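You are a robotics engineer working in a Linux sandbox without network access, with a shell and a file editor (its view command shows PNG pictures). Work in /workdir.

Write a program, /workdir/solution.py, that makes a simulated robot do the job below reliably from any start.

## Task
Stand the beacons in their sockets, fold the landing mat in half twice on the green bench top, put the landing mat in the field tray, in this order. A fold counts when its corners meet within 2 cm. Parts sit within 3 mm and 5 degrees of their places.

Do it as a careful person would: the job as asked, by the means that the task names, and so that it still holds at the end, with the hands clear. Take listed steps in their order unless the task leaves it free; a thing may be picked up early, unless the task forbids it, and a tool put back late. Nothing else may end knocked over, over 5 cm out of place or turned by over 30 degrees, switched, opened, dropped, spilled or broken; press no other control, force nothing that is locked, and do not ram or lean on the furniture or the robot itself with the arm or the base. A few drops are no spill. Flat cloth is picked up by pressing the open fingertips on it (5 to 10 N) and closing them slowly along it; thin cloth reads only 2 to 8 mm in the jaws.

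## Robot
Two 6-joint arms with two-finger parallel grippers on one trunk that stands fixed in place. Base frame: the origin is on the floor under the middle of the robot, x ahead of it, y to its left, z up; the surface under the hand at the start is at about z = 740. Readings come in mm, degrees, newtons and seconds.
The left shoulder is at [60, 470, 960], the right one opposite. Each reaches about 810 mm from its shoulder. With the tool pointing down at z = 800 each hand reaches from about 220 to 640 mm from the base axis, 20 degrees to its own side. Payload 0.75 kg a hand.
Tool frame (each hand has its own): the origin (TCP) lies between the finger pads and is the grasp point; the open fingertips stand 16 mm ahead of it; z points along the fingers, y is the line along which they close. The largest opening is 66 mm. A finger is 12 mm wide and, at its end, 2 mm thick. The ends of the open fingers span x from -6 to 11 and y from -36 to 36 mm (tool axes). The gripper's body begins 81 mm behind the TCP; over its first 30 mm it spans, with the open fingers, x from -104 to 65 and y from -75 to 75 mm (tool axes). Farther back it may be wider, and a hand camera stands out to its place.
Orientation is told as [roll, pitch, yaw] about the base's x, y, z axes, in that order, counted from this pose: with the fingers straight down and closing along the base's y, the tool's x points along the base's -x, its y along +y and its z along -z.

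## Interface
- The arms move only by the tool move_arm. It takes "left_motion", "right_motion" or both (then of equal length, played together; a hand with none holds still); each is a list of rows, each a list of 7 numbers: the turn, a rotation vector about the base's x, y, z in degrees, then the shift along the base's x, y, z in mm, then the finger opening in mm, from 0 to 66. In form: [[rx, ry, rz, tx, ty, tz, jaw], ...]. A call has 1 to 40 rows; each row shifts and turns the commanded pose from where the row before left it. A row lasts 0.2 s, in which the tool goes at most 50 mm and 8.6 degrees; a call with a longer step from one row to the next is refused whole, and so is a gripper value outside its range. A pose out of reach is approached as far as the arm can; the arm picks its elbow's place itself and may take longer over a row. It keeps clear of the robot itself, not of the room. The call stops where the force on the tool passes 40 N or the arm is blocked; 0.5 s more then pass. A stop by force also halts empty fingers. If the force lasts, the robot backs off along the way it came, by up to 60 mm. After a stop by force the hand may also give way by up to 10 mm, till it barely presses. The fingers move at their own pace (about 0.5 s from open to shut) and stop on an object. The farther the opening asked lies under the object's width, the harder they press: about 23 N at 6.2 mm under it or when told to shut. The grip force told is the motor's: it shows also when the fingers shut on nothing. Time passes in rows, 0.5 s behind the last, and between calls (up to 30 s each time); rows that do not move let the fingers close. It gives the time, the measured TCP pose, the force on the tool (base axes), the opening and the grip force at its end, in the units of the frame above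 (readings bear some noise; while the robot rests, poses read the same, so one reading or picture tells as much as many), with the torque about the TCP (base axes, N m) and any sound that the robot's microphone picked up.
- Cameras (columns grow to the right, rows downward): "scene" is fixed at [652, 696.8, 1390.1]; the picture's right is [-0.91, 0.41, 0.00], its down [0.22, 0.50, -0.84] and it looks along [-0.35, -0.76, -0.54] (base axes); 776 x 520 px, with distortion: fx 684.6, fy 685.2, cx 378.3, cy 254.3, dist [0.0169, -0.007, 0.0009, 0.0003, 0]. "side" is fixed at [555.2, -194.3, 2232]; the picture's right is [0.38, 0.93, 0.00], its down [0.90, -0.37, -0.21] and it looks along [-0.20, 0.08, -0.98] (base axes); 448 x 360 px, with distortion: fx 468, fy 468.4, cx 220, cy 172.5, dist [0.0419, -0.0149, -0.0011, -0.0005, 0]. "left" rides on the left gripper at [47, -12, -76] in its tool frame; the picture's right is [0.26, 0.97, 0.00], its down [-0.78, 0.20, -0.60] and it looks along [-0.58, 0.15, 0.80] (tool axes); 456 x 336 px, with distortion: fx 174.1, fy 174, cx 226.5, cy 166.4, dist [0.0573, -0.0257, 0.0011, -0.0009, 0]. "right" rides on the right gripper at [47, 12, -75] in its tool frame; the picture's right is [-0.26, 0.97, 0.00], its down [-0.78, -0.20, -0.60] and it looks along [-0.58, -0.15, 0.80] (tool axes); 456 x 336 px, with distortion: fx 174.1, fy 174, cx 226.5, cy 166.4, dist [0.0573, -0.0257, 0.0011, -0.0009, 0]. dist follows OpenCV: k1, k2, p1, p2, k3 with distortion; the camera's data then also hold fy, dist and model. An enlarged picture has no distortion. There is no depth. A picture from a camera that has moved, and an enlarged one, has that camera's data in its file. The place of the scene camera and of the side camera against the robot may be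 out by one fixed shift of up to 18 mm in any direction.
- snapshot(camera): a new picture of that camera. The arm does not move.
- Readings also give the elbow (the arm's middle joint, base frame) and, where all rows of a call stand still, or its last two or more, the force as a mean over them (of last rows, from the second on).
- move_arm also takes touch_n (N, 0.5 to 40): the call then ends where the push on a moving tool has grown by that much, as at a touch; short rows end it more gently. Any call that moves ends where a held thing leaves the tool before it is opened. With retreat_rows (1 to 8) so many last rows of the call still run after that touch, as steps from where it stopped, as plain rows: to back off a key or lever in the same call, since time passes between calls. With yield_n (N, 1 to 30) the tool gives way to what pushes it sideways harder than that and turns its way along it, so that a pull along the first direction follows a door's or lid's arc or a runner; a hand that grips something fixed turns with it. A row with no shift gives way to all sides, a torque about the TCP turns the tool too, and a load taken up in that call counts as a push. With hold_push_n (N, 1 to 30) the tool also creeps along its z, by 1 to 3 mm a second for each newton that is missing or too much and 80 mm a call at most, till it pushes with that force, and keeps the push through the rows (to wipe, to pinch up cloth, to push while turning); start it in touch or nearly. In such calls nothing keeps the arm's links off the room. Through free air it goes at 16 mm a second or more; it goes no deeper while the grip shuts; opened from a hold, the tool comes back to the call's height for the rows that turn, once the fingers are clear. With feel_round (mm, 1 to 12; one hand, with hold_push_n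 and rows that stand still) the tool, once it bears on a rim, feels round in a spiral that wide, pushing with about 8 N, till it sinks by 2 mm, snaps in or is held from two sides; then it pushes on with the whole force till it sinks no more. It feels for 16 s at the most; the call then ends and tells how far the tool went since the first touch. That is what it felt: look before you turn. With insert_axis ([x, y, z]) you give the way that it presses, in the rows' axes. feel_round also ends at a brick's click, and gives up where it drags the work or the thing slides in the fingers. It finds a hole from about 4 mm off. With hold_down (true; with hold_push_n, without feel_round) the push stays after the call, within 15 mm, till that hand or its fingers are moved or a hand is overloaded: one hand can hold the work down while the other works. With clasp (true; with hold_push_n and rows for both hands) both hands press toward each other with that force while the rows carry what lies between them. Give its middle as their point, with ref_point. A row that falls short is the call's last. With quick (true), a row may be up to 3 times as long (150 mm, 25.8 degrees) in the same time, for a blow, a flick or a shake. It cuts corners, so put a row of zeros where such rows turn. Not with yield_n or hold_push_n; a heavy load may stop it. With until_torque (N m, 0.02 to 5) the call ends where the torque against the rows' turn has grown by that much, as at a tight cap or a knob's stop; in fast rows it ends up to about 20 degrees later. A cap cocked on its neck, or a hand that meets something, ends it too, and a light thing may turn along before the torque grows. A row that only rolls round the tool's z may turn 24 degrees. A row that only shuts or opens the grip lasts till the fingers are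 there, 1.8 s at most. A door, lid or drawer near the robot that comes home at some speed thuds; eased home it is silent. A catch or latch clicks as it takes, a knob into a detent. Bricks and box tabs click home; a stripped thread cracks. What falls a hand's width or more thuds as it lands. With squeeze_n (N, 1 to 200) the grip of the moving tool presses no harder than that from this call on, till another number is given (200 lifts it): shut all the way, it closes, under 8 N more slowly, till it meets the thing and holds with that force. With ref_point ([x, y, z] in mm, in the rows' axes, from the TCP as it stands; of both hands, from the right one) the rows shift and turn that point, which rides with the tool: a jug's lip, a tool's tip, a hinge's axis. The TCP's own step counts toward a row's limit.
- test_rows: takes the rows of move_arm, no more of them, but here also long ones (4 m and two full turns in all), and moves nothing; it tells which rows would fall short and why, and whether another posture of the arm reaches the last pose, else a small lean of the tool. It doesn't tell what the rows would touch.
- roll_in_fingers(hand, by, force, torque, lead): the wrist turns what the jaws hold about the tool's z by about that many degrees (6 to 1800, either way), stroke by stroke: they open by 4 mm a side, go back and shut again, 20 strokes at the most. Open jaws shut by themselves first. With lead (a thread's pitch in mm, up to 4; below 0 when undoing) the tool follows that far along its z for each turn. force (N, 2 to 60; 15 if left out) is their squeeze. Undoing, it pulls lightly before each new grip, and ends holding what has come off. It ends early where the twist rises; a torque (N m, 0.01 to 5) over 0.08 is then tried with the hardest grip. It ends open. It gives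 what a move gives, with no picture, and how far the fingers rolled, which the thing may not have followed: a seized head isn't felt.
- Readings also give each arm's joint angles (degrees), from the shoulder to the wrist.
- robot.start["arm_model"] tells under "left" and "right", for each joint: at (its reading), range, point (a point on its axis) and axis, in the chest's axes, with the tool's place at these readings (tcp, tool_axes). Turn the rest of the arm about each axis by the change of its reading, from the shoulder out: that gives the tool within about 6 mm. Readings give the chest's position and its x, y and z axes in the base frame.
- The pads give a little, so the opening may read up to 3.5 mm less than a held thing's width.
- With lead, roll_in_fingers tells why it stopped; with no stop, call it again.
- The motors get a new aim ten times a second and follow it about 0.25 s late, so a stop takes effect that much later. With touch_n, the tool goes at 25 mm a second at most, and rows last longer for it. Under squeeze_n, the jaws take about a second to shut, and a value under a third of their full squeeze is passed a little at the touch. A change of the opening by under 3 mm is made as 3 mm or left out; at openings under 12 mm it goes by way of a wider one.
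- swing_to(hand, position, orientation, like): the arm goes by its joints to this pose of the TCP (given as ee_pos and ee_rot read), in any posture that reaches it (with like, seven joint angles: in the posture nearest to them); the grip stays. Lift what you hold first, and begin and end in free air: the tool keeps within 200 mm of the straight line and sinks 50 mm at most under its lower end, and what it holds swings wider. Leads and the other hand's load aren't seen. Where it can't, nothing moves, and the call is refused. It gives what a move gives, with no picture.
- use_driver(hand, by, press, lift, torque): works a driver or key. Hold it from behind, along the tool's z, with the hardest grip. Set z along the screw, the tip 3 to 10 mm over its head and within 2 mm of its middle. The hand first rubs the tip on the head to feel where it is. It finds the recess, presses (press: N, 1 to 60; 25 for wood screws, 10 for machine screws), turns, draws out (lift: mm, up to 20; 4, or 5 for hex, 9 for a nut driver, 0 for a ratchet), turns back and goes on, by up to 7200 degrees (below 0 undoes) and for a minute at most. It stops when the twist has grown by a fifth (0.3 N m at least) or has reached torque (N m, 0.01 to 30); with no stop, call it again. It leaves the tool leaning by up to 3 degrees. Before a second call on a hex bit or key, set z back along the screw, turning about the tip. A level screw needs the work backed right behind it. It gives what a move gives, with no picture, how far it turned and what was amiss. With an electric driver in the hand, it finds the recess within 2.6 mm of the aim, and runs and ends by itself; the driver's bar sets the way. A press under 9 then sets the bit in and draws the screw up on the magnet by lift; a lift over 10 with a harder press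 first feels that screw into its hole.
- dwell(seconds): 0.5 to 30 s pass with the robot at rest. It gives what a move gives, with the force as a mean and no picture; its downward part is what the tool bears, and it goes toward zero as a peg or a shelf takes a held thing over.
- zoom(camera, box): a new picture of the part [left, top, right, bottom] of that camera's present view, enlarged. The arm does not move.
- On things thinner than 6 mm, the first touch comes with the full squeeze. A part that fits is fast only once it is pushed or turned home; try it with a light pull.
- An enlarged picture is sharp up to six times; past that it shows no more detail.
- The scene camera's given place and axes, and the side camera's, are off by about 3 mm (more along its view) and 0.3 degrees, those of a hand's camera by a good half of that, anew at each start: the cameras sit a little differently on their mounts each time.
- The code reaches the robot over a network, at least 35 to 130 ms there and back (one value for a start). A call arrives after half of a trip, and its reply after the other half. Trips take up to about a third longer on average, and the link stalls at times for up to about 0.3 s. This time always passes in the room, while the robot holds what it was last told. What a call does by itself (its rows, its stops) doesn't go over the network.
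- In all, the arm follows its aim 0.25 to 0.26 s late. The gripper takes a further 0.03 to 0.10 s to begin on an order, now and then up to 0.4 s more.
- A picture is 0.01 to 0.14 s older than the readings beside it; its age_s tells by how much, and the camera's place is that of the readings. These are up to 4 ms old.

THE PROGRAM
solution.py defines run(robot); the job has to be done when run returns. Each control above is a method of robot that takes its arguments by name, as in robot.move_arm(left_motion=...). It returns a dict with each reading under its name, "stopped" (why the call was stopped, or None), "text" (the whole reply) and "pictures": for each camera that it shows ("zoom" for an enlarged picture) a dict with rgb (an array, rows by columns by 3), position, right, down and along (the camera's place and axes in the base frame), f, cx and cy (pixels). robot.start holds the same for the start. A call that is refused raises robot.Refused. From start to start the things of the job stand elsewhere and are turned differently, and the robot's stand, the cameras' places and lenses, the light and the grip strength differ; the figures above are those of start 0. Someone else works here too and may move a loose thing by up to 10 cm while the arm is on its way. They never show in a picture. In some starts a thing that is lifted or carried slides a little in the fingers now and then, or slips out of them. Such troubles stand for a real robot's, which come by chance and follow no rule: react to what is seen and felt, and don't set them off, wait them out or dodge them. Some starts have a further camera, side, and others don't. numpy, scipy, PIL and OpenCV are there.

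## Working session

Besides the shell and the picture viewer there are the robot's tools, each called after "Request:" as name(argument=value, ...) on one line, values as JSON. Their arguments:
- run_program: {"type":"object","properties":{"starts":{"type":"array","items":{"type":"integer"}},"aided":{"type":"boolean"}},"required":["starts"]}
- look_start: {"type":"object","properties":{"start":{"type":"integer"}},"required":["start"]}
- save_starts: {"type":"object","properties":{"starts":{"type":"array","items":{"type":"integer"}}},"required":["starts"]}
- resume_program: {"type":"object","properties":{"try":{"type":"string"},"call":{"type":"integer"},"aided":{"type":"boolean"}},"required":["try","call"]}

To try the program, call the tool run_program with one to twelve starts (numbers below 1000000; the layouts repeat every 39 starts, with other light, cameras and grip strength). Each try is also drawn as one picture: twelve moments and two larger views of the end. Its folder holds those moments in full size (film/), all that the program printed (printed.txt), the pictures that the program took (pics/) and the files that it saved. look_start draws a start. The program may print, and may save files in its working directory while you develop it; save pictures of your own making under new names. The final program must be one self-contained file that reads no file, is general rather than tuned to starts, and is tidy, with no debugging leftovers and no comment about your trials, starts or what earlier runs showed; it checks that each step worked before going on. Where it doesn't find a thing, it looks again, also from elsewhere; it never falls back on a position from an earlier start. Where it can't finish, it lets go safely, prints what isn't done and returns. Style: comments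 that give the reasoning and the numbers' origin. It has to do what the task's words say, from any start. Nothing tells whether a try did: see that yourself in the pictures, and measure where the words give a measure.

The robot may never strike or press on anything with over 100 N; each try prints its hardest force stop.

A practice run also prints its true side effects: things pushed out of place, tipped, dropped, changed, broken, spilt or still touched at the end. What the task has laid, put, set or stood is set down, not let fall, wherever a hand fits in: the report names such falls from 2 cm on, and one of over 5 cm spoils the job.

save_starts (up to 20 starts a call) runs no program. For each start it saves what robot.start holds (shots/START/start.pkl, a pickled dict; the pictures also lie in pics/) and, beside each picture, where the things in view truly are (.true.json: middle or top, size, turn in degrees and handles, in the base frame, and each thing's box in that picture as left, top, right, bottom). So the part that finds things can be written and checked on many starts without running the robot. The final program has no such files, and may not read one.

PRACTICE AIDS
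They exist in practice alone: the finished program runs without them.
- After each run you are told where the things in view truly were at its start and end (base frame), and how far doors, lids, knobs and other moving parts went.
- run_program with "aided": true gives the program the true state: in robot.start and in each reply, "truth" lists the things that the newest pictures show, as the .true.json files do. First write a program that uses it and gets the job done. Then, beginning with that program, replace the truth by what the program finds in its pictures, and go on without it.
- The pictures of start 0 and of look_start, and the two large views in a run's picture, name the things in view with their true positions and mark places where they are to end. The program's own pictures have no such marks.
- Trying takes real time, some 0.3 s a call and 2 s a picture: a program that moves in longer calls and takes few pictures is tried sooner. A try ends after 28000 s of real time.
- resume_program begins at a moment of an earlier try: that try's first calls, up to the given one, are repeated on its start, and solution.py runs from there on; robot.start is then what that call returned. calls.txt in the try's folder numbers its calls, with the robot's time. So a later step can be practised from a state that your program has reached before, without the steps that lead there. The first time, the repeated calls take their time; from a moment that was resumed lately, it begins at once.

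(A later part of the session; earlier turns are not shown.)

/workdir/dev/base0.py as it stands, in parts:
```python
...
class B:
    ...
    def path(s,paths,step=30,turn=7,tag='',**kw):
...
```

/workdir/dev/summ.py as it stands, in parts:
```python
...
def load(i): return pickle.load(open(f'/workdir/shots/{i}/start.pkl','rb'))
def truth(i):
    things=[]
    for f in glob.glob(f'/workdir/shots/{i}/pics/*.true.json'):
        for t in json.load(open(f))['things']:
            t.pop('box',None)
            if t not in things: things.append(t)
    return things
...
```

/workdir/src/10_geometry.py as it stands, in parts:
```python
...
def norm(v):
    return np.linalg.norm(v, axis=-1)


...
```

```bash
cd /workdir && cat dev/base0.py dev/e4.py; cat runs/009_start0/printed.txt | cut -c1-220 | head -80; cat dev/summ.py dev/last.sh dev/m.py
```

```text
import numpy as np, pickle, time, cv2
from scipy.spatial.transform import Rotation as Rot
R0=np.diag([-1.,1,-1])
SH={'left':np.array([60,470,960.]),'right':np.array([60,-470,960.])}
def proj(p,X):
    X=np.atleast_2d(X)-p['position']
    x=X@p['right']/(X@p['along']); y=X@p['down']/(X@p['along'])
    return np.c_[x*p['f']+p['cx'],y*p.get('fy',p['f'])+p['cy']]
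def ori(yaw=0,tilt=0):
    "tilt>0: fingers point toward the hand's forward (base +x at yaw 0)"
    return Rot.from_euler('yz',[-tilt,yaw],degrees=True).as_matrix()@R0
class B:
    def __init__(s,robot):
        s.hs=list(SH); s.robot=robot; s.r=robot.start; s.pics=dict(robot.start['pictures']); s.jaw={h:66. if s.r[h+'_opening']>60 else 0. for h in SH}
        if 'scene' not in s.pics: s.pics['scene']=robot.snapshot(camera='scene')['pictures']['scene']
        if 'side' not in s.pics: s.pics['side']=robot.snapshot(camera='side')['pictures']['side']
        if 'clock' not in s.r: s.r=robot.dwell(seconds=0.5); s.jaw={h:66. if s.r[h+'_opening']>30 else 0. for h in SH}
    def pos(s,h): return np.array(s.r[h+'_ee_pos'],float)
    def rot(s,h): return Rot.from_euler('xyz',s.r[h+'_ee_rot'],degrees=True).as_matrix()@R0
    def show(s,tag):
        r=s.r
        if tag: print('%-7s t=%.0f'%(tag,r['clock']), (r['stopped'] or '')[15:60], *['%s %s %s F%s T%s o%.1f g%.0f |'%(h[0], np.round(r[h+'_ee_pos'],1), r[h+'_ee_rot'], np.round(r[h+'_force']).astype(int), r[h+'_torque'][:2], r[h+'_opening'], r[h+'_finger_force']) for h in s.hs])
    def path(s,paths,step=30,turn=7,tag='',**kw):
        "paths: hand -> list of (pos,R or None,jaw or None)"
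        n=len(next(iter(paths.values()))); cur={h:(s.pos(h),s.rot(h),s.jaw[h]) for h in paths}; rows={h:[] for h in paths}
        for k in range(n):
            seg={}
            for h in paths:
                p,R,j=paths[h][k]; p0,Ra,j0=cur[h]
                p=p0 if p is None else np.array(p,float); R=Ra if R is None else R; j=j0 if j is None else j
                seg[h]=(p-p0,Rot.from_matrix(R@Ra.T).as_rotvec(degrees=True),j); cur[h]=(p,R,j)
            m=max(1,*[int(np.ceil(max(np.linalg.norm(d)/step,np.linalg.norm(w)/turn))) for d,w,j in seg.values()])
            for h,(d,w,j) in seg.items(): rows[h]+=[[*map(float,w/m),*map(float,d/m),float(j)]]*m
        for h in paths: s.jaw[h]=cur[h][2]
        N=len(rows[h])
        for i in range(0,N,40):
            s.r=s.robot.move_arm(**{h+'_motion':rows[h][i:i+40] for h in rows},**kw)
            if s.r['stopped']: break
        s.show(tag)
    def go(s,h,p,R=None,jaw=None,**kw): s.path({h:[(p,R,jaw)]},**kw)
    def rows(s,tag='',left=None,right=None,**kw):
        if left: kw['left_motion']=left; s.jaw['left']=left[-1][6]
        if right: kw['right_motion']=right; s.jaw['right']=right[-1][6]
        s.r=s.robot.move_arm(**kw); s.show(tag)
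    def zoom(s,cam,X,w):
        p=s.pics[cam]; X=np.array(X,float)
        c=proj(p,X)[0]; d=(X-p['position'])@p['along']; h=w*p['f']/d; H,W=p['rgb'].shape[:2]
        hw=h*W/H; hw=min(hw,W/2); h=min(h,H/2); c=np.clip(c,[hw,h],[W-hw,H-h])
        r=s.robot.zoom(camera=cam,box=[int(c[0]-hw),int(c[1]-h),int(c[0]+hw),int(c[1]+h)]); s.t=r.get('truth'); return r['pictures']['zoom']
    def snap(s,cam):
        r=s.robot.snapshot(camera=cam); s.t=r.get('truth'); return r['pictures'][cam]
    def mat(s,t=None):
        t=t or s.t
        t=t['things'] if isinstance(t,dict) else t
        m=[x for x in t if x['name']=='landing mat']
        if m: print('   MAT',np.array(m[0]['own_corners']).astype(int).tolist(),m[0]['top_z'],m[0]['lies_open'], m[0]['centre']); return np.array(m[0]['own_corners'])
    def settle(s,T,n=3,tol=1.5,atol=0.4):
        for _ in range(n):
            if all(np.linalg.norm(s.pos(h)-p)<tol and np.degrees(Rot.from_matrix(R@s.rot(h).T).magnitude())<atol for h,(p,R) in T.items()): break
            s.path({h:[(p,R,None)] for h,(p,R) in T.items()})
    def pinch(s,h,p,R,op=40,push=7,n=10):
        p=np.array(p,float)
        s.go(h,p+[0,0,50],R,op,tag='above'); s.go(h,p+[0,0,28],R,op,tag='above')
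        s.rows('touch',**{h:[[0,0,0,0,0,-3,op]]*12},touch_n=6)
        s.rows('push',**{h:[[0,0,0,0,0,0,op]]*3+[[0,0,0,0,0,0,op*(1-(i+1)/n)] for i in range(n)]+[[0,0,0,0,0,0,0]]*2},hold_push_n=push)
def unit(v): v=np.array(v,float); return v/np.linalg.norm(v)
def run(robot):
    b=B(robot); c=b.mat(robot.start['truth'])
    h='left'; b.hs=[h]; E=Rot.from_rotvec([2.3,-0.3,-3],degrees=True).as_matrix()
    for k,(a,w,dy,op,push) in enumerate(((70,45,-90,66,8),(170,50,0,66,8),(260,40,-90,40,8),(120,230,0,50,5))):
        u=unit(c[3]-c[0]); v=np.array([-u[1],u[0],0]); yaw=np.degrees(np.arctan2(u[1],u[0]))+dy
        p=c[0]+u*a-v*w; p[2]=756; R=E.T@ori(yaw)
        print('=====',a,w,dy,op,push)
        b.go(h,p+[0,0,70],R,op); b.go(h,p+[0,0,25],R,op); b.settle({h:(p+[0,0,12],R)},4); b.show('near'); print('   want',Rot.from_matrix(R@R0).as_euler('xyz',degrees=True).round(1))
        Z=lambda o:[0,0,0,0,0,0,o]
        b.rows('touch',left=[[0,0,0,0,0,-2,op]]*12,touch_n=5)
        b.rows('push',left=[Z(op)]*5,hold_push_n=push); b.snap(h)
        b.rows('close',left=[Z(op)]*2+[Z(o) for o in np.linspace(op,op/2,7)[1:]],hold_push_n=push); b.snap(h); b.mat()
        b.rows('close',left=[Z(op/2)]*2+[Z(o) for o in np.linspace(op/2,12,4)[1:]]+[Z(0)]*3,hold_push_n=push); b.snap(h); b.mat()
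        b.rows('lift',left=[[0,0,0,0,0,15,0]]*5); b.snap(h); b.mat()
        b.go(h,p+[0,0,0],R,0); b.rows('',left=[Z(50)]*2+[[0,0,0,0,0,20,50]]*3); b.snap('side'); c=b.mat()
   MAT [[235, 317, 740], [302, -12, 751], [563, 222, 741], [589, 385, 740]] 774.0 0.82 [437.0, 200.0, 746.0]
===== 70 45 -90 66 8
near    t=7  l [312.8 286.3 766.5] [-0.9, -2.0, -75.9] F[ 0 -1 -1] T[0.09, 0.18] o66.0 g0 |
   want [ -0.8  -2.2 -76.1]
touch   t=9 9 (left hand): the force on the tool changed  l [315.5 284.9 757.9] [-0.3, -2.6, -75.9] F[-1  0 -1] T[-0.14, -0.1] o65.9 g0 |
push    t=11  l [316.1 284.5 757.8] [0.0, -2.8, -76.0] F[-2  3 18] T[0.05, 0.6] o66.0 g0 |
close   t=14  l [316.2 283.3 757.7] [0.0, -2.9, -75.8] F[-5  4 16] T[0.15, 0.33] o31.7 g1 |
   MAT [[253, 309, 746], [304, -14, 751], [561, 223, 741], [569, 405, 740]] 774.0 0.82 [435.0, 201.0, 745.0]
close   t=22  l [317.3 283.6 757.9] [0.0, -3.0, -75.8] F[-2  1 12] T[0.11, -0.07] o1.7 g1 |
   MAT [[273, 295, 759], [302, -14, 749], [552, 226, 741], [549, 403, 740]] 777.0 0.77 [428.0, 201.0, 746.0]
lift    t=24  l [309.8 287.6 817.7] [-1.5, -1.5, -76.0] F[ 0 -1 -7] T[-0.12, -0.15] o0.0 g18 |
   MAT [[264, 294, 755], [301, -14, 748], [552, 227, 741], [550, 405, 740]] 776.0 0.79 [427.0, 202.0, 745.0]
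   MAT [[264, 294, 755], [301, -14, 748], [552, 227, 741], [550, 405, 740]] 776.0 0.79 [427.0, 202.0, 745.0]
===== 170 50 0 66 8
near    t=32  l [440.  308.8 768.1] [-2.2, 1.4, 24.3] F[ 2 -1  3] T[0.12, 0.15] o66.0 g0 |
   want [-2.   1.2 24.2]
touch   t=34 7 (left hand): the force on the tool changed  l [440.3 309.1 757.9] [-2.2, 1.5, 24.4] F[-2  0  2] T[0.09, -0.17] o65.9 g0 |
push    t=35  l [442.7 308.3 757.9] [-2.7, 1.0, 24.5] F[-7  3 15] T[0.56, 0.32] o66.0 g0 |
close   t=39  l [444.1 308.1 757.7] [-2.9, 0.7, 24.5] F[-5  4 12] T[0.21, 0.18] o31.6 g1 |
   MAT [[268, 299, 754], [301, -12, 750], [551, 230, 741], [551, 396, 740]] 775.0 0.75 [428.0, 203.0, 746.0]
close   t=46  l [445.2 306.8 757.5] [-3.1, 0.5, 24.4] F[-3  1 12] T[-0.04, 0.01] o2.0 g3 |
   MAT [[273, 308, 753], [304, -7, 752], [546, 244, 741], [528, 409, 741]] 774.0 0.71 [427.0, 210.0, 746.0]
lift    t=48  l [435.9 310.4 810.7] [-1.0, 2.5, 24.4] F[-1  0 -5] T[-0.11, -0.17] o2.0 g3 |
   MAT [[279, 316, 751], [307, 7, 752], [533, 268, 743], [507, 400, 740]] 809.0 0.64 [422.0, 224.0, 756.0]
   MAT [[282, 320, 753], [306, 10, 751], [540, 268, 741], [486, 407, 740]] 778.0 0.66 [425.0, 226.0, 749.0]
===== 260 40 -90 40 8
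near    t=56  l [535.8 385.2 768.4] [-1.0, -1.9, -63.8] F[3 0 2] T[-0.01, 0.23] o39.6 g0 |
   want [ -1.2  -2.  -63.9]
touch   t=58 7 (left hand): the force on the tool changed  l [535.3 384.9 757. ] [-1.0, -1.8, -63.8] F[ 8 -1  4] T[-0.04, 0.36] o39.9 g0 |
push    t=59  l [537.8 384.3 757.1] [-0.4, -2.3, -63.8] F[-6  2 11] T[-0.04, 0.09] o40.2 g1 |
close   t=62  l [539.6 383.1 757.3] [0.0, -2.6, -63.8] F[-9  1 11] T[-0.01, -0.06] o20.4 g1 |
   MAT [[280, 321, 753], [308, 12, 752], [544, 269, 741], [494, 411, 754]] 776.0 0.67 [427.0, 229.0, 748.0]
close   t=64  l [540.  382.8 757.2] [0.0, -2.7, -63.7] F[-8  0 10] T[0.03, 0.03] o0.0 g18 |
   MAT [[283, 326, 753], [309, 16, 752], [548, 271, 741], [504, 415, 752]] 774.0 0.68 [430.0, 232.0, 748.0]
lift    t=65  l [530.6 384.5 802. ] [-2.7, -0.9, -63.8] F[ 0  0 -6] T[-0.12, -0.2] o0.0 g18 |
   MAT [[281, 327, 753], [310, 16, 752], [548, 272, 741], [497, 418, 747]] 774.0 0.67 [430.0, 233.0, 748.0]
   MAT [[281, 327, 753], [310, 16, 752], [548, 272, 741], [497, 418, 747]] 774.0 0.67 [430.0, 233.0, 748.0]
===== 120 230 0 50 5
near    t=75  l [482.2 162.1 767.6] [-2.0, 1.2, 26.1] F[0 0 2] T[0.17, 0.13] o49.7 g0 |
   want [-2.   1.2 25.8]
touch   t=78 9 (left hand): the force on the tool changed  l [481.6 162.  758. ] [-1.8, 1.2, 26.1] F[-4  2  0] T[-0.14, -0.11] o49.7 g0 |
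push    t=79  l [483.1 160.6 758. ] [-2.3, 0.8, 26.0] F[-10   7   9] T[0.04, 0.01] o50.1 g1 |
close   t=82  l [483.4 160.4 757.9] [-2.2, 0.9, 26.0] F[-8  7  8] T[-0.09, -0.07] o23.5 g0 |
   MAT [[280, 325, 753], [321, 16, 759], [554, 267, 741], [508, 411, 740]] 786.0 0.65 [432.0, 228.0, 748.0]
close   t=89  l [484.6 159.4 758. ] [-2.5, 0.6, 26.1] F[-1  1  8] T[0.0, 0.15] o2.9 g2 |
   MAT [[285, 319, 753], [334, 13, 758], [546, 261, 741], [516, 403, 740]] 789.0 0.62 [436.0, 222.0, 748.0]
lift    t=90  l [475.8 163.7 803.8] [0.2, 2.4, 25.8] F[ 0  1 -5] T[-0.14, -0.11] o1.8 g23 |
   MAT [[281, 321, 753], [341, 15, 742], [520, 250, 741], [530, 396, 740]] 806.0 0.61 [432.0, 222.0, 754.0]
   MAT [[285, 318, 753], [335, 10, 749], [540, 250, 741], [532, 396, 740]] 776.0 0.64 [436.0, 217.0, 748.0]
import pickle, numpy as np, cv2, json, glob
def load(i): return pickle.load(open(f'/workdir/shots/{i}/start.pkl','rb'))
def truth(i):
    things=[]
    for f in glob.glob(f'/workdir/shots/{i}/pics/*.true.json'):
        for t in json.load(open(f))['things']:
            t.pop('box',None)
            if t not in things: things.append(t)
    return things
if __name__=='__main__':
  for i in range(39):
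    s=load(i); T=truth(i)
    m=[t for t in T if t['name']=='landing mat'][0]
    oc=np.array(m['own_corners'])
    d=oc[3]-oc[0]
    tr=[t for t in T if t['name']=='field tray' and 'centre' in t][0]
    b=[t for t in T if t['name']=='green bench top'][0]
    print(i,len(s['pictures']),'c0',oc[0].astype(int),'c1',oc[1].astype(int),'c2',oc[2].astype(int),'ang %.0f len %.0f'%(np.degrees(np.arctan2(d[1],d[0])),np.linalg.norm(d)),'tray',tr['centre'],tr['yaw'],'bench',b['top'],'B',[tuple(int(v) for v in t['centre'][:2]) for t in T if t['name']=='landing beacon'], set(t['name'] for t in T)-{'landing mat','field tray','green bench top','landing beacon'}, s['pictures']['scene']['position'].astype(int), int(s['pictures']['scene']['f']))
#!/bin/bash
# last.sh ncols width [pattern]
d=$(ls -d /workdir/runs/* | tail -1); cd /workdir; dev/m.py view/a.png $1 $2 $(ls $d/pics/*${3}*.png | grep -v 000_); date
#!/usr/bin/env python3
"""m.py out.png ncols width files..."""
import sys, cv2, numpy as np, os
out,nc,w=sys.argv[1],int(sys.argv[2]),int(sys.argv[3]); fs=sys.argv[4:]
ims=[]
for f in fs:
    im=cv2.imread(f); h=int(im.shape[0]*w/im.shape[1]); im=cv2.resize(im,(w,h),interpolation=cv2.INTER_AREA if w<im.shape[1] else cv2.INTER_CUBIC)
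    lab=os.path.basename(f)[:-4]
    if len(set(os.path.dirname(x) for x in fs))>1: lab=f.split('/')[-3 if '/pics/' in f or '/film/' in f else -2]+' '+lab
    cv2.putText(im,lab,(3,14),0,0.45,(0,255,255),1); ims.append(im)
H=max(i.shape[0] for i in ims)
ims=[np.pad(i,((0,H-i.shape[0]),(0,0),(0,0))) for i in ims]
while len(ims)%nc: ims.append(np.zeros_like(ims[0]))
cv2.imwrite(out,np.vstack([np.hstack(ims[r:r+nc]) for r in range(0,len(ims),nc)]))
```

View /workdir/start0/pics/000_scene.png

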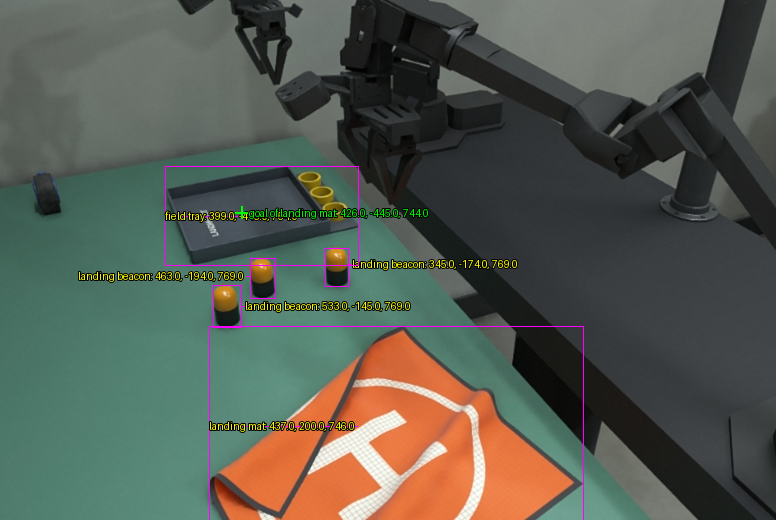

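View /workdir/start0/pics/000_side.png

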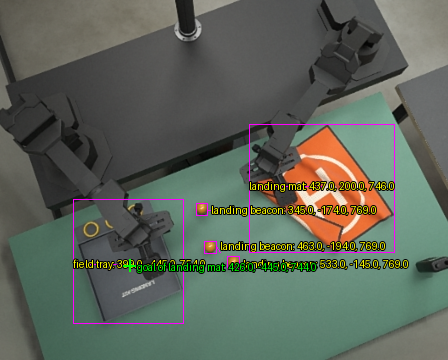

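```bash
cd /workdir && cat > dev/t_b.py <<'E'
import sys; sys.path.insert(0,'dev')
from summ import *
import os
ids=sorted(int(x) for x in os.listdir('shots'))
print(ids)
for i in ids[:39]:
    T=truth(i); B=np.unique(np.array([t['centre'][:2] for t in T if t['name']=='landing beacon']),axis=0)
    tr=[t for t in T if t['name']=='field tray' and 'centre' in t][0]
    d=np.linalg.norm(B-[60,-470],axis=1)
    print(i,B.astype(int).tolist(),d.astype(int),tr['centre'][:2],tr['yaw'])
print(json.dumps(truth(0))[:2500])
E
python3 dev/t_b.py; ls runs/008_start0/pics | head -50
```

```text
[0, 1, 2, 3, 4, 5, 6, 7, 8, 9, 10, 11, 12, 13, 14, 15, 16, 17, 18, 19, 20, 21, 22, 23, 24, 25, 26, 27, 28, 29, 30, 31, 32, 33, 34, 35, 36, 37, 38, 39, 40, 41, 42, 78, 79, 80, 117, 118, 1000, 1001, 4242, 5003, 31337, 77777, 123456, 271828, 500000, 654321, 999999]
0 [[345, -174], [463, -194], [533, -145]] [410 488 573] [399.0, -445.0] -90.0
1 [[392, -150], [468, -121], [476, -273]] [461 536 460] [399.0, -445.0] -90.0
2 [[331, -243], [415, -256], [470, -159]] [353 414 514] [399.0, -445.0] -90.0
3 [[287, -202], [329, -92], [402, -257]] [351 463 402] [399.0, -445.0] -90.0
4 [[278, -213], [379, -223], [469, -201]] [337 403 489] [399.0, -495.0] -90.0
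5 [[367, -181], [456, -305], [582, -232]] [421 429 573] [399.0, -495.0] -90.0
6 [[537, -257], [551, -129], [634, -231]] [522 597 621] [399.0, -445.0] -90.0
7 [[272, -239], [366, -99], [423, -178]] [313 480 465] [399.0, -445.0] -90.0
8 [[298, -267], [452, -133], [564, -270]] [312 516 542] [399.0, -445.0] -90.0
9 [[294, -92], [426, -226], [513, -254]] [444 439 501] [399.0, -445.0] -90.0
10 [[255, -115], [318, -227], [442, -183]] [405 354 477] [399.0, -445.0] -90.0
11 [[335, -239], [434, -226], [502, -154]] [359 446 543] [399.0, -445.0] -90.0
12 [[505, -183], [507, -319], [622, -275]] [529 471 594] [399.0, -495.0] -90.0
13 [[292, -180], [560, -151], [579, -245]] [371 593 565] [399.0, -445.0] -90.0
14 [[316, -157], [339, -234], [407, -307]] [404 365 383] [399.0, -495.0] -90.0
15 [[383, -130], [416, -225], [615, -176]] [468 432 628] [399.0, -445.0] -90.0
16 [[328, -244], [367, -95], [492, -114]] [350 484 559] [399.0, -445.0] -90.0
17 [[271, -117], [424, -99], [465, -223]] [411 519 474] [399.0, -445.0] -90.0
18 [[400, -185], [471, -207], [638, -199]] [443 487 638] [399.0, -445.0] -90.0
19 [[316, -177], [485, -252], [488, -166]] [389 477 524] [399.0, -445.0] -90.0
20 [[421, -218], [480, -294], [581, -246]] [440 455 567] [399.0, -495.0] -90.0
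21 [[487, -261], [500, -187], [564, -182]] [475 523 580] [399.0, -445.0] -90.0
22 [[292, -136], [397, -173], [488, -116]] [406 449 555] [399.0, -445.0] -90.0
23 [[296, -259], [343, -118], [518, -220]] [316 451 521] [399.0, -445.0] -90.0
24 [[364, -251], [421, -139], [504, -220]] [374 489 509] [399.0, -445.0] -90.0
25 [[452, -113], [467, -274], [594, -262]] [530 451 573] [399.0, -445.0] -90.0
26 [[377, -205], [483, -104], [603, -201]] [413 559 605] [399.0, -445.0] -90.0
27 [[375, -89], [465, -264], [543, -246]] [494 454 532] [399.0, -445.0] -90.0
28 [[346, -250], [465, -249], [490, -182]] [360 461 517] [399.0, -445.0] -90.0
29 [[286, -241], [449, -238], [536, -140]] [321 452 579] [399.0, -445.0] -90.0
30 [[309, -230], [488, -90], [624, -255]] [345 572 603] [399.0, -445.0] -90.0
31 [[273, -230], [469, -142], [471, -223]] [320 524 479] [399.0, -445.0] -90.0
32 [[282, -214], [474, -119], [582, -216]] [338 542 580] [399.0, -445.0] -90.0
33 [[364, -136], [494, -253], [564, -150]] [451 485 597] [399.0, -445.0] -90.0
34 [[483, -245], [498, -162], [572, -155]] [479 535 601] [399.0, -445.0] -90.0
35 [[385, -165], [477, -139], [539, -211]] [445 532 544] [399.0, -445.0] -90.0
36 [[434, -238], [507, -257], [604, -230]] [440 495 594] [399.0, -445.0] -90.0
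37 [[425, -264], [432, -76], [458, -138]] [419 541 518] [399.0, -445.0] -90.0
38 [[330, -351], [472, -124], [505, -340]] [295 538 463] [399.0, -545.0] -90.0
[{"name": "landing beacon", "centre": [463.0, -194.0, 769.0], "size": [36.0, 36.0, 59.0], "yaw": 178.0, "tilt": 0, "foot_top_z": [740.0, 799.0]}, {"name": "landing beacon", "centre": [345.0, -174.0, 769.0], "size": [36.0, 36.0, 59.0], "yaw": -137.0, "tilt": 0, "foot_top_z": [740.0, 799.0]}, {"name": "landing beacon", "centre": [533.0, -145.0, 769.0], "size": [36.0, 36.0, 59.0], "yaw": -57.0, "tilt": 0, "foot_top_z": [740.0, 799.0]}, {"name": "landing mat", "centre": [437.0, 200.0, 746.0], "corners": [[235.0, 317.0, 740.0], [302.0, -12.0, 751.0], [626.0, 161.0, 756.0], [589.0, 385.0, 740.0]], "top_z": 774.0, "own_corners": [[235.0, 317.0, 740.0], [302.0, -12.0, 751.0], [563.0, 222.0, 741.0], [589.0, 385.0, 740.0]], "lies_open": 0.82}, {"name": "green bench top", "top": [548.0, -120.0, 740.0], "size": [1280.0, 680.0], "yaw": -90.0}, {"name": "field tray", "top": [426.0, -445.0, 744.0], "size": [240.0, 240.0], "yaw": -90.0}, {"name": "field tray", "centre": [399.0, -445.0, 754.0], "size": [252.0, 306.0, 28.0], "yaw": -90.0, "tilt": 0, "foot_top_z": [740.0, 768.0]}]
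000_left.json
000_left.png
000_right.json
000_right.png
000_scene.json
000_scene.png
000_side.json
000_side.png
002_side.json
002_side.png
003_scene.json
003_scene.png
004_zoom.json
004_zoom.png
005_zoom.json
005_zoom.png
006_zoom.json
006_zoom.png
007_zoom.json
007_zoom.png
009_left.json
009_left.png
010_right.json
010_right.png
012_left.json
012_left.png
013_right.json
013_right.png
015_left.json
015_left.png
016_right.json
016_right.png
019_left.json
019_left.png
020_right.json
020_right.png
022_left.json
022_left.png
023_right.json
023_right.png
025_left.json
025_left.png
026_right.json
026_right.png
029_left.json
029_left.png
030_right.json
030_right.png
032_left.json
032_left.png
```

```bash
cd /workdir && dev/m.py view/a.png 3 456 $(ls runs/008_start0/pics/*right.png | head -12); python3 - <<'E'
import pickle
s=pickle.load(open('/workdir/shots/0/start.pkl','rb'))
for j in s['arm_model']['right']['joints'] if 'joints' in s['arm_model']['right'] else s['arm_model']['right'].items(): print(j)
E
cat dev/study.py dev/e3.py
```

```text
('at', [23.49, 0.94, 0.0, 90.34, -0.06, 89.34, 23.31])
('range', [[-175.0, 175.0], [-104.0, 70.0], [0.0, 0.0], [2.0, 178.0], [-175.0, 175.0], [-105.0, 126.0], [-175.0, 175.0]])
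('point', [[60.0, -470.0, -48.0], [60.0, -470.0, 0.0], [60.0, -470.0, 0.0], [119.1, -444.3, 299.0], [302.5, -364.6, 294.5], [394.2, -324.8, 292.3], [393.2, -325.3, 187.5]])
('axis', [[0.0, 0.0, 1.0], [-0.3986, 0.9171, 0.0], [0.0, 0.0, 0.0], [-0.3986, 0.9171, 0.0], [0.9169, 0.3985, -0.0224], [-0.3986, 0.9171, -0.001], [-0.0095, -0.0053, -0.9999]])
('slides', [False, False, False, False, False, False, False])
('tcp', [392.4, -325.8, 92.5])
('tool_axes', [[-1.0, -0.0023, 0.0088], [-0.0024, 1.0, -0.0052], [-0.0087, -0.0053, -0.9999]])
import sys,pickle; sys.path.insert(0,'/workdir/dev')
from vis0 import *
def thin(m,cell):
    _,i=np.unique(np.c_[np.round(m[:,:2]/cell),m[:,6],np.round(m[:,4:6])],axis=0,return_index=True); return m[i]
def study(d,show=False):
    D=pickle.load(open(d+'/cal.pkl','rb')); maps=[View(p) for p in D['maps']]
    T=D['truth']; T=T['things'] if isinstance(T,dict) else T
    tray=np.array([t for t in T if t['name']=='field tray' and 'centre' in t][0]['centre']); B=np.array([t['centre'] for t in T if t['name']=='landing beacon'])
    y0=[t for t in T if t['name']=='green bench top'][0]['top'][1]
    bench=[]
    for y in np.arange(y0-650,y0+650,10): bench+=[(198,y,740,740,-1,0,0),(898,y,740,740,1,0,0)]
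    for x in np.arange(198,898,10): bench+=[(x,y0-650,740,740,0,-1,0),(x,y0+650,740,740,0,1,0)]
    bench=np.array(bench,float); rings=np.vstack([ring_marks(np.array([273,tray[1]+k*72])) for k in (-1,0,1)])
    rigid=np.vstack([bench,rings])
    r=locate(maps[0],rigid,maps[0].pos.copy(),0.5,8,reaches=(8,6,4,3)); print('side',r['x'].round(2),r['sd'].round(2),r['good'],r['vis'])
    z=maps[2]; z.pos=maps[0].pos; z.axes=maps[0].axes
    m=np.vstack([outline(z,GREEN,3),outline(z,ORANGE,3)])
    mc=np.array([t for t in T if t['name']=='landing mat'][0]['centre'])
    m=m[(np.linalg.norm(m[:,:2]-mc[:2],axis=1)<265)&(np.linalg.norm(m[:,None,:2]-B[:,:2],axis=2).min(1)>45)]
    marks=np.vstack([rigid,m]); out=[]; ims=[]
    for e in D['log']:
        h=e['h']; v=View(e['pic']); p=np.array(e['r'][h+'_ee_pos']); R=Rot.from_euler('xyz',e['r'][h+'_ee_rot'],degrees=True).as_matrix()@DOWN
        v.blind=finger_mask(v,p,R,66); r=locate(v,marks,p)
        if r is None: continue
        out.append(dict(h=h,tag=e['tag'],q=np.array(e['r'][h+'_joint angles']),p=p,R=R,F=e['r'][h+'_force'],**r))
        im=v.rgb.copy(); im[v.blind]=im[v.blind]//2+60
        for (u,w),s in zip(r['uv'],r['res']): cv2.circle(im,(int(u),int(w)),1,(0,0,255) if abs(s)<2 else (255,0,255),-1)
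        ims.append(im)
    if show: cv2.imwrite('/workdir/view/a.png',np.vstack([np.hstack(ims[k:k+4]) for k in (0,4,24)])[...,::-1])
    return out
if __name__=='__main__':
    np.set_printoptions(suppress=True,linewidth=200)
    o=study(sys.argv[1],True); pickle.dump(o,open(sys.argv[1]+'/st.pkl','wb'))
    for h in ('left','right'):
        for e in o:
            if e['h']==h: print(h[0],e['tag'][:3],e['p'].astype(int),'yaw%4.0f'%np.degrees(np.arctan2(-e['R'][1,0],-e['R'][0,0])),'rot',e['x'][:3].round(1),'pos',e['x'][3:].round(0),'sd %.1f %.0f'%(e['sd'][:3].max(),e['sd'][3:].max()),'%d/%d'%(e['good'],e['vis']))
def run(robot):
    b=B(robot); c=b.mat(robot.start['truth']); log=[]
    b.path({'left':[([330,400,1050],ori(0),66),([300,660,1050],ori(0),66)],'right':[([330,-500,1050],ori(0),66),([250,-760,1050],ori(0),66)]},step=45)
    maps=[b.snap('side'),b.snap('scene')]
    for X in ([450,130,740],[450,-330,740]):
        maps+=[b.zoom('side',X,330),b.zoom('scene',X,250)]
    def shot(hs,tag):
        for h in hs: log.append(dict(h=h,tag=tag,pic=b.snap(h),r={k:v for k,v in b.r.items() if k!='pictures'}))
    P=[(330,300,1000,0,0),(330,300,900,0,0),(330,300,830,0,0),(330,300,900,0,0),(330,300,900,-45,0),(330,300,900,-90,0),(330,300,900,45,0),(450,300,900,0,0),(560,300,900,-45,0),(450,300,900,0,0),(300,150,900,0,0),(450,150,900,-45,0),(300,40,900,0,0),(450,60,900,-45,20),(330,300,900,0,20)]
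    Q=[(330,-450,1000,0,0),(280,-450,900,0,0),(280,-450,850,0,0),(280,-450,900,0,0),(280,-450,900,45,0),(280,-450,900,90,0),(280,-450,900,-45,0),(400,-300,900,0,0),(560,-250,900,45,0),(400,-300,900,0,0),(280,-300,900,0,0),(450,-300,900,45,0),(300,-380,900,0,0),(400,-400,900,45,20),(300,0,900,0,0)]
    for p,q in zip(P,Q):
        b.path({'left':[(p[:3],ori(*p[3:]),66)],'right':[(q[:3],ori(*q[3:]),66)]},step=40,tag='go'); shot(('left','right'),'air')
    for h,p in (('left',c[0]+[45,-45,16]),('right',np.array([300,-290,756.]))):
        if h=='right': b.go(h,[300,-290,900],ori(0))
        b.go(h,p+[0,0,80],ori(0)); b.go(h,p+[0,0,20],ori(0),tag='low'); shot([h],'low')
        b.rows('push',**{h:[[0,0,0,0,0,-3,66]]*12},touch_n=6); shot([h],'touch')
        b.rows('push',**{h:[[0,0,0,0,0,0,66]]*8},hold_push_n=10,hold_down=True); shot([h],'push')
        b.go(h,p+[0,0,40],ori(0),tag='up'); shot([h],'up')
        b.go(h,p+[0,0,150],ori(0),tag='up')
    pickle.dump(dict(maps=maps,log=log,truth=robot.start['truth'],model=robot.start['arm_model']),open('cal.pkl','wb'))
```

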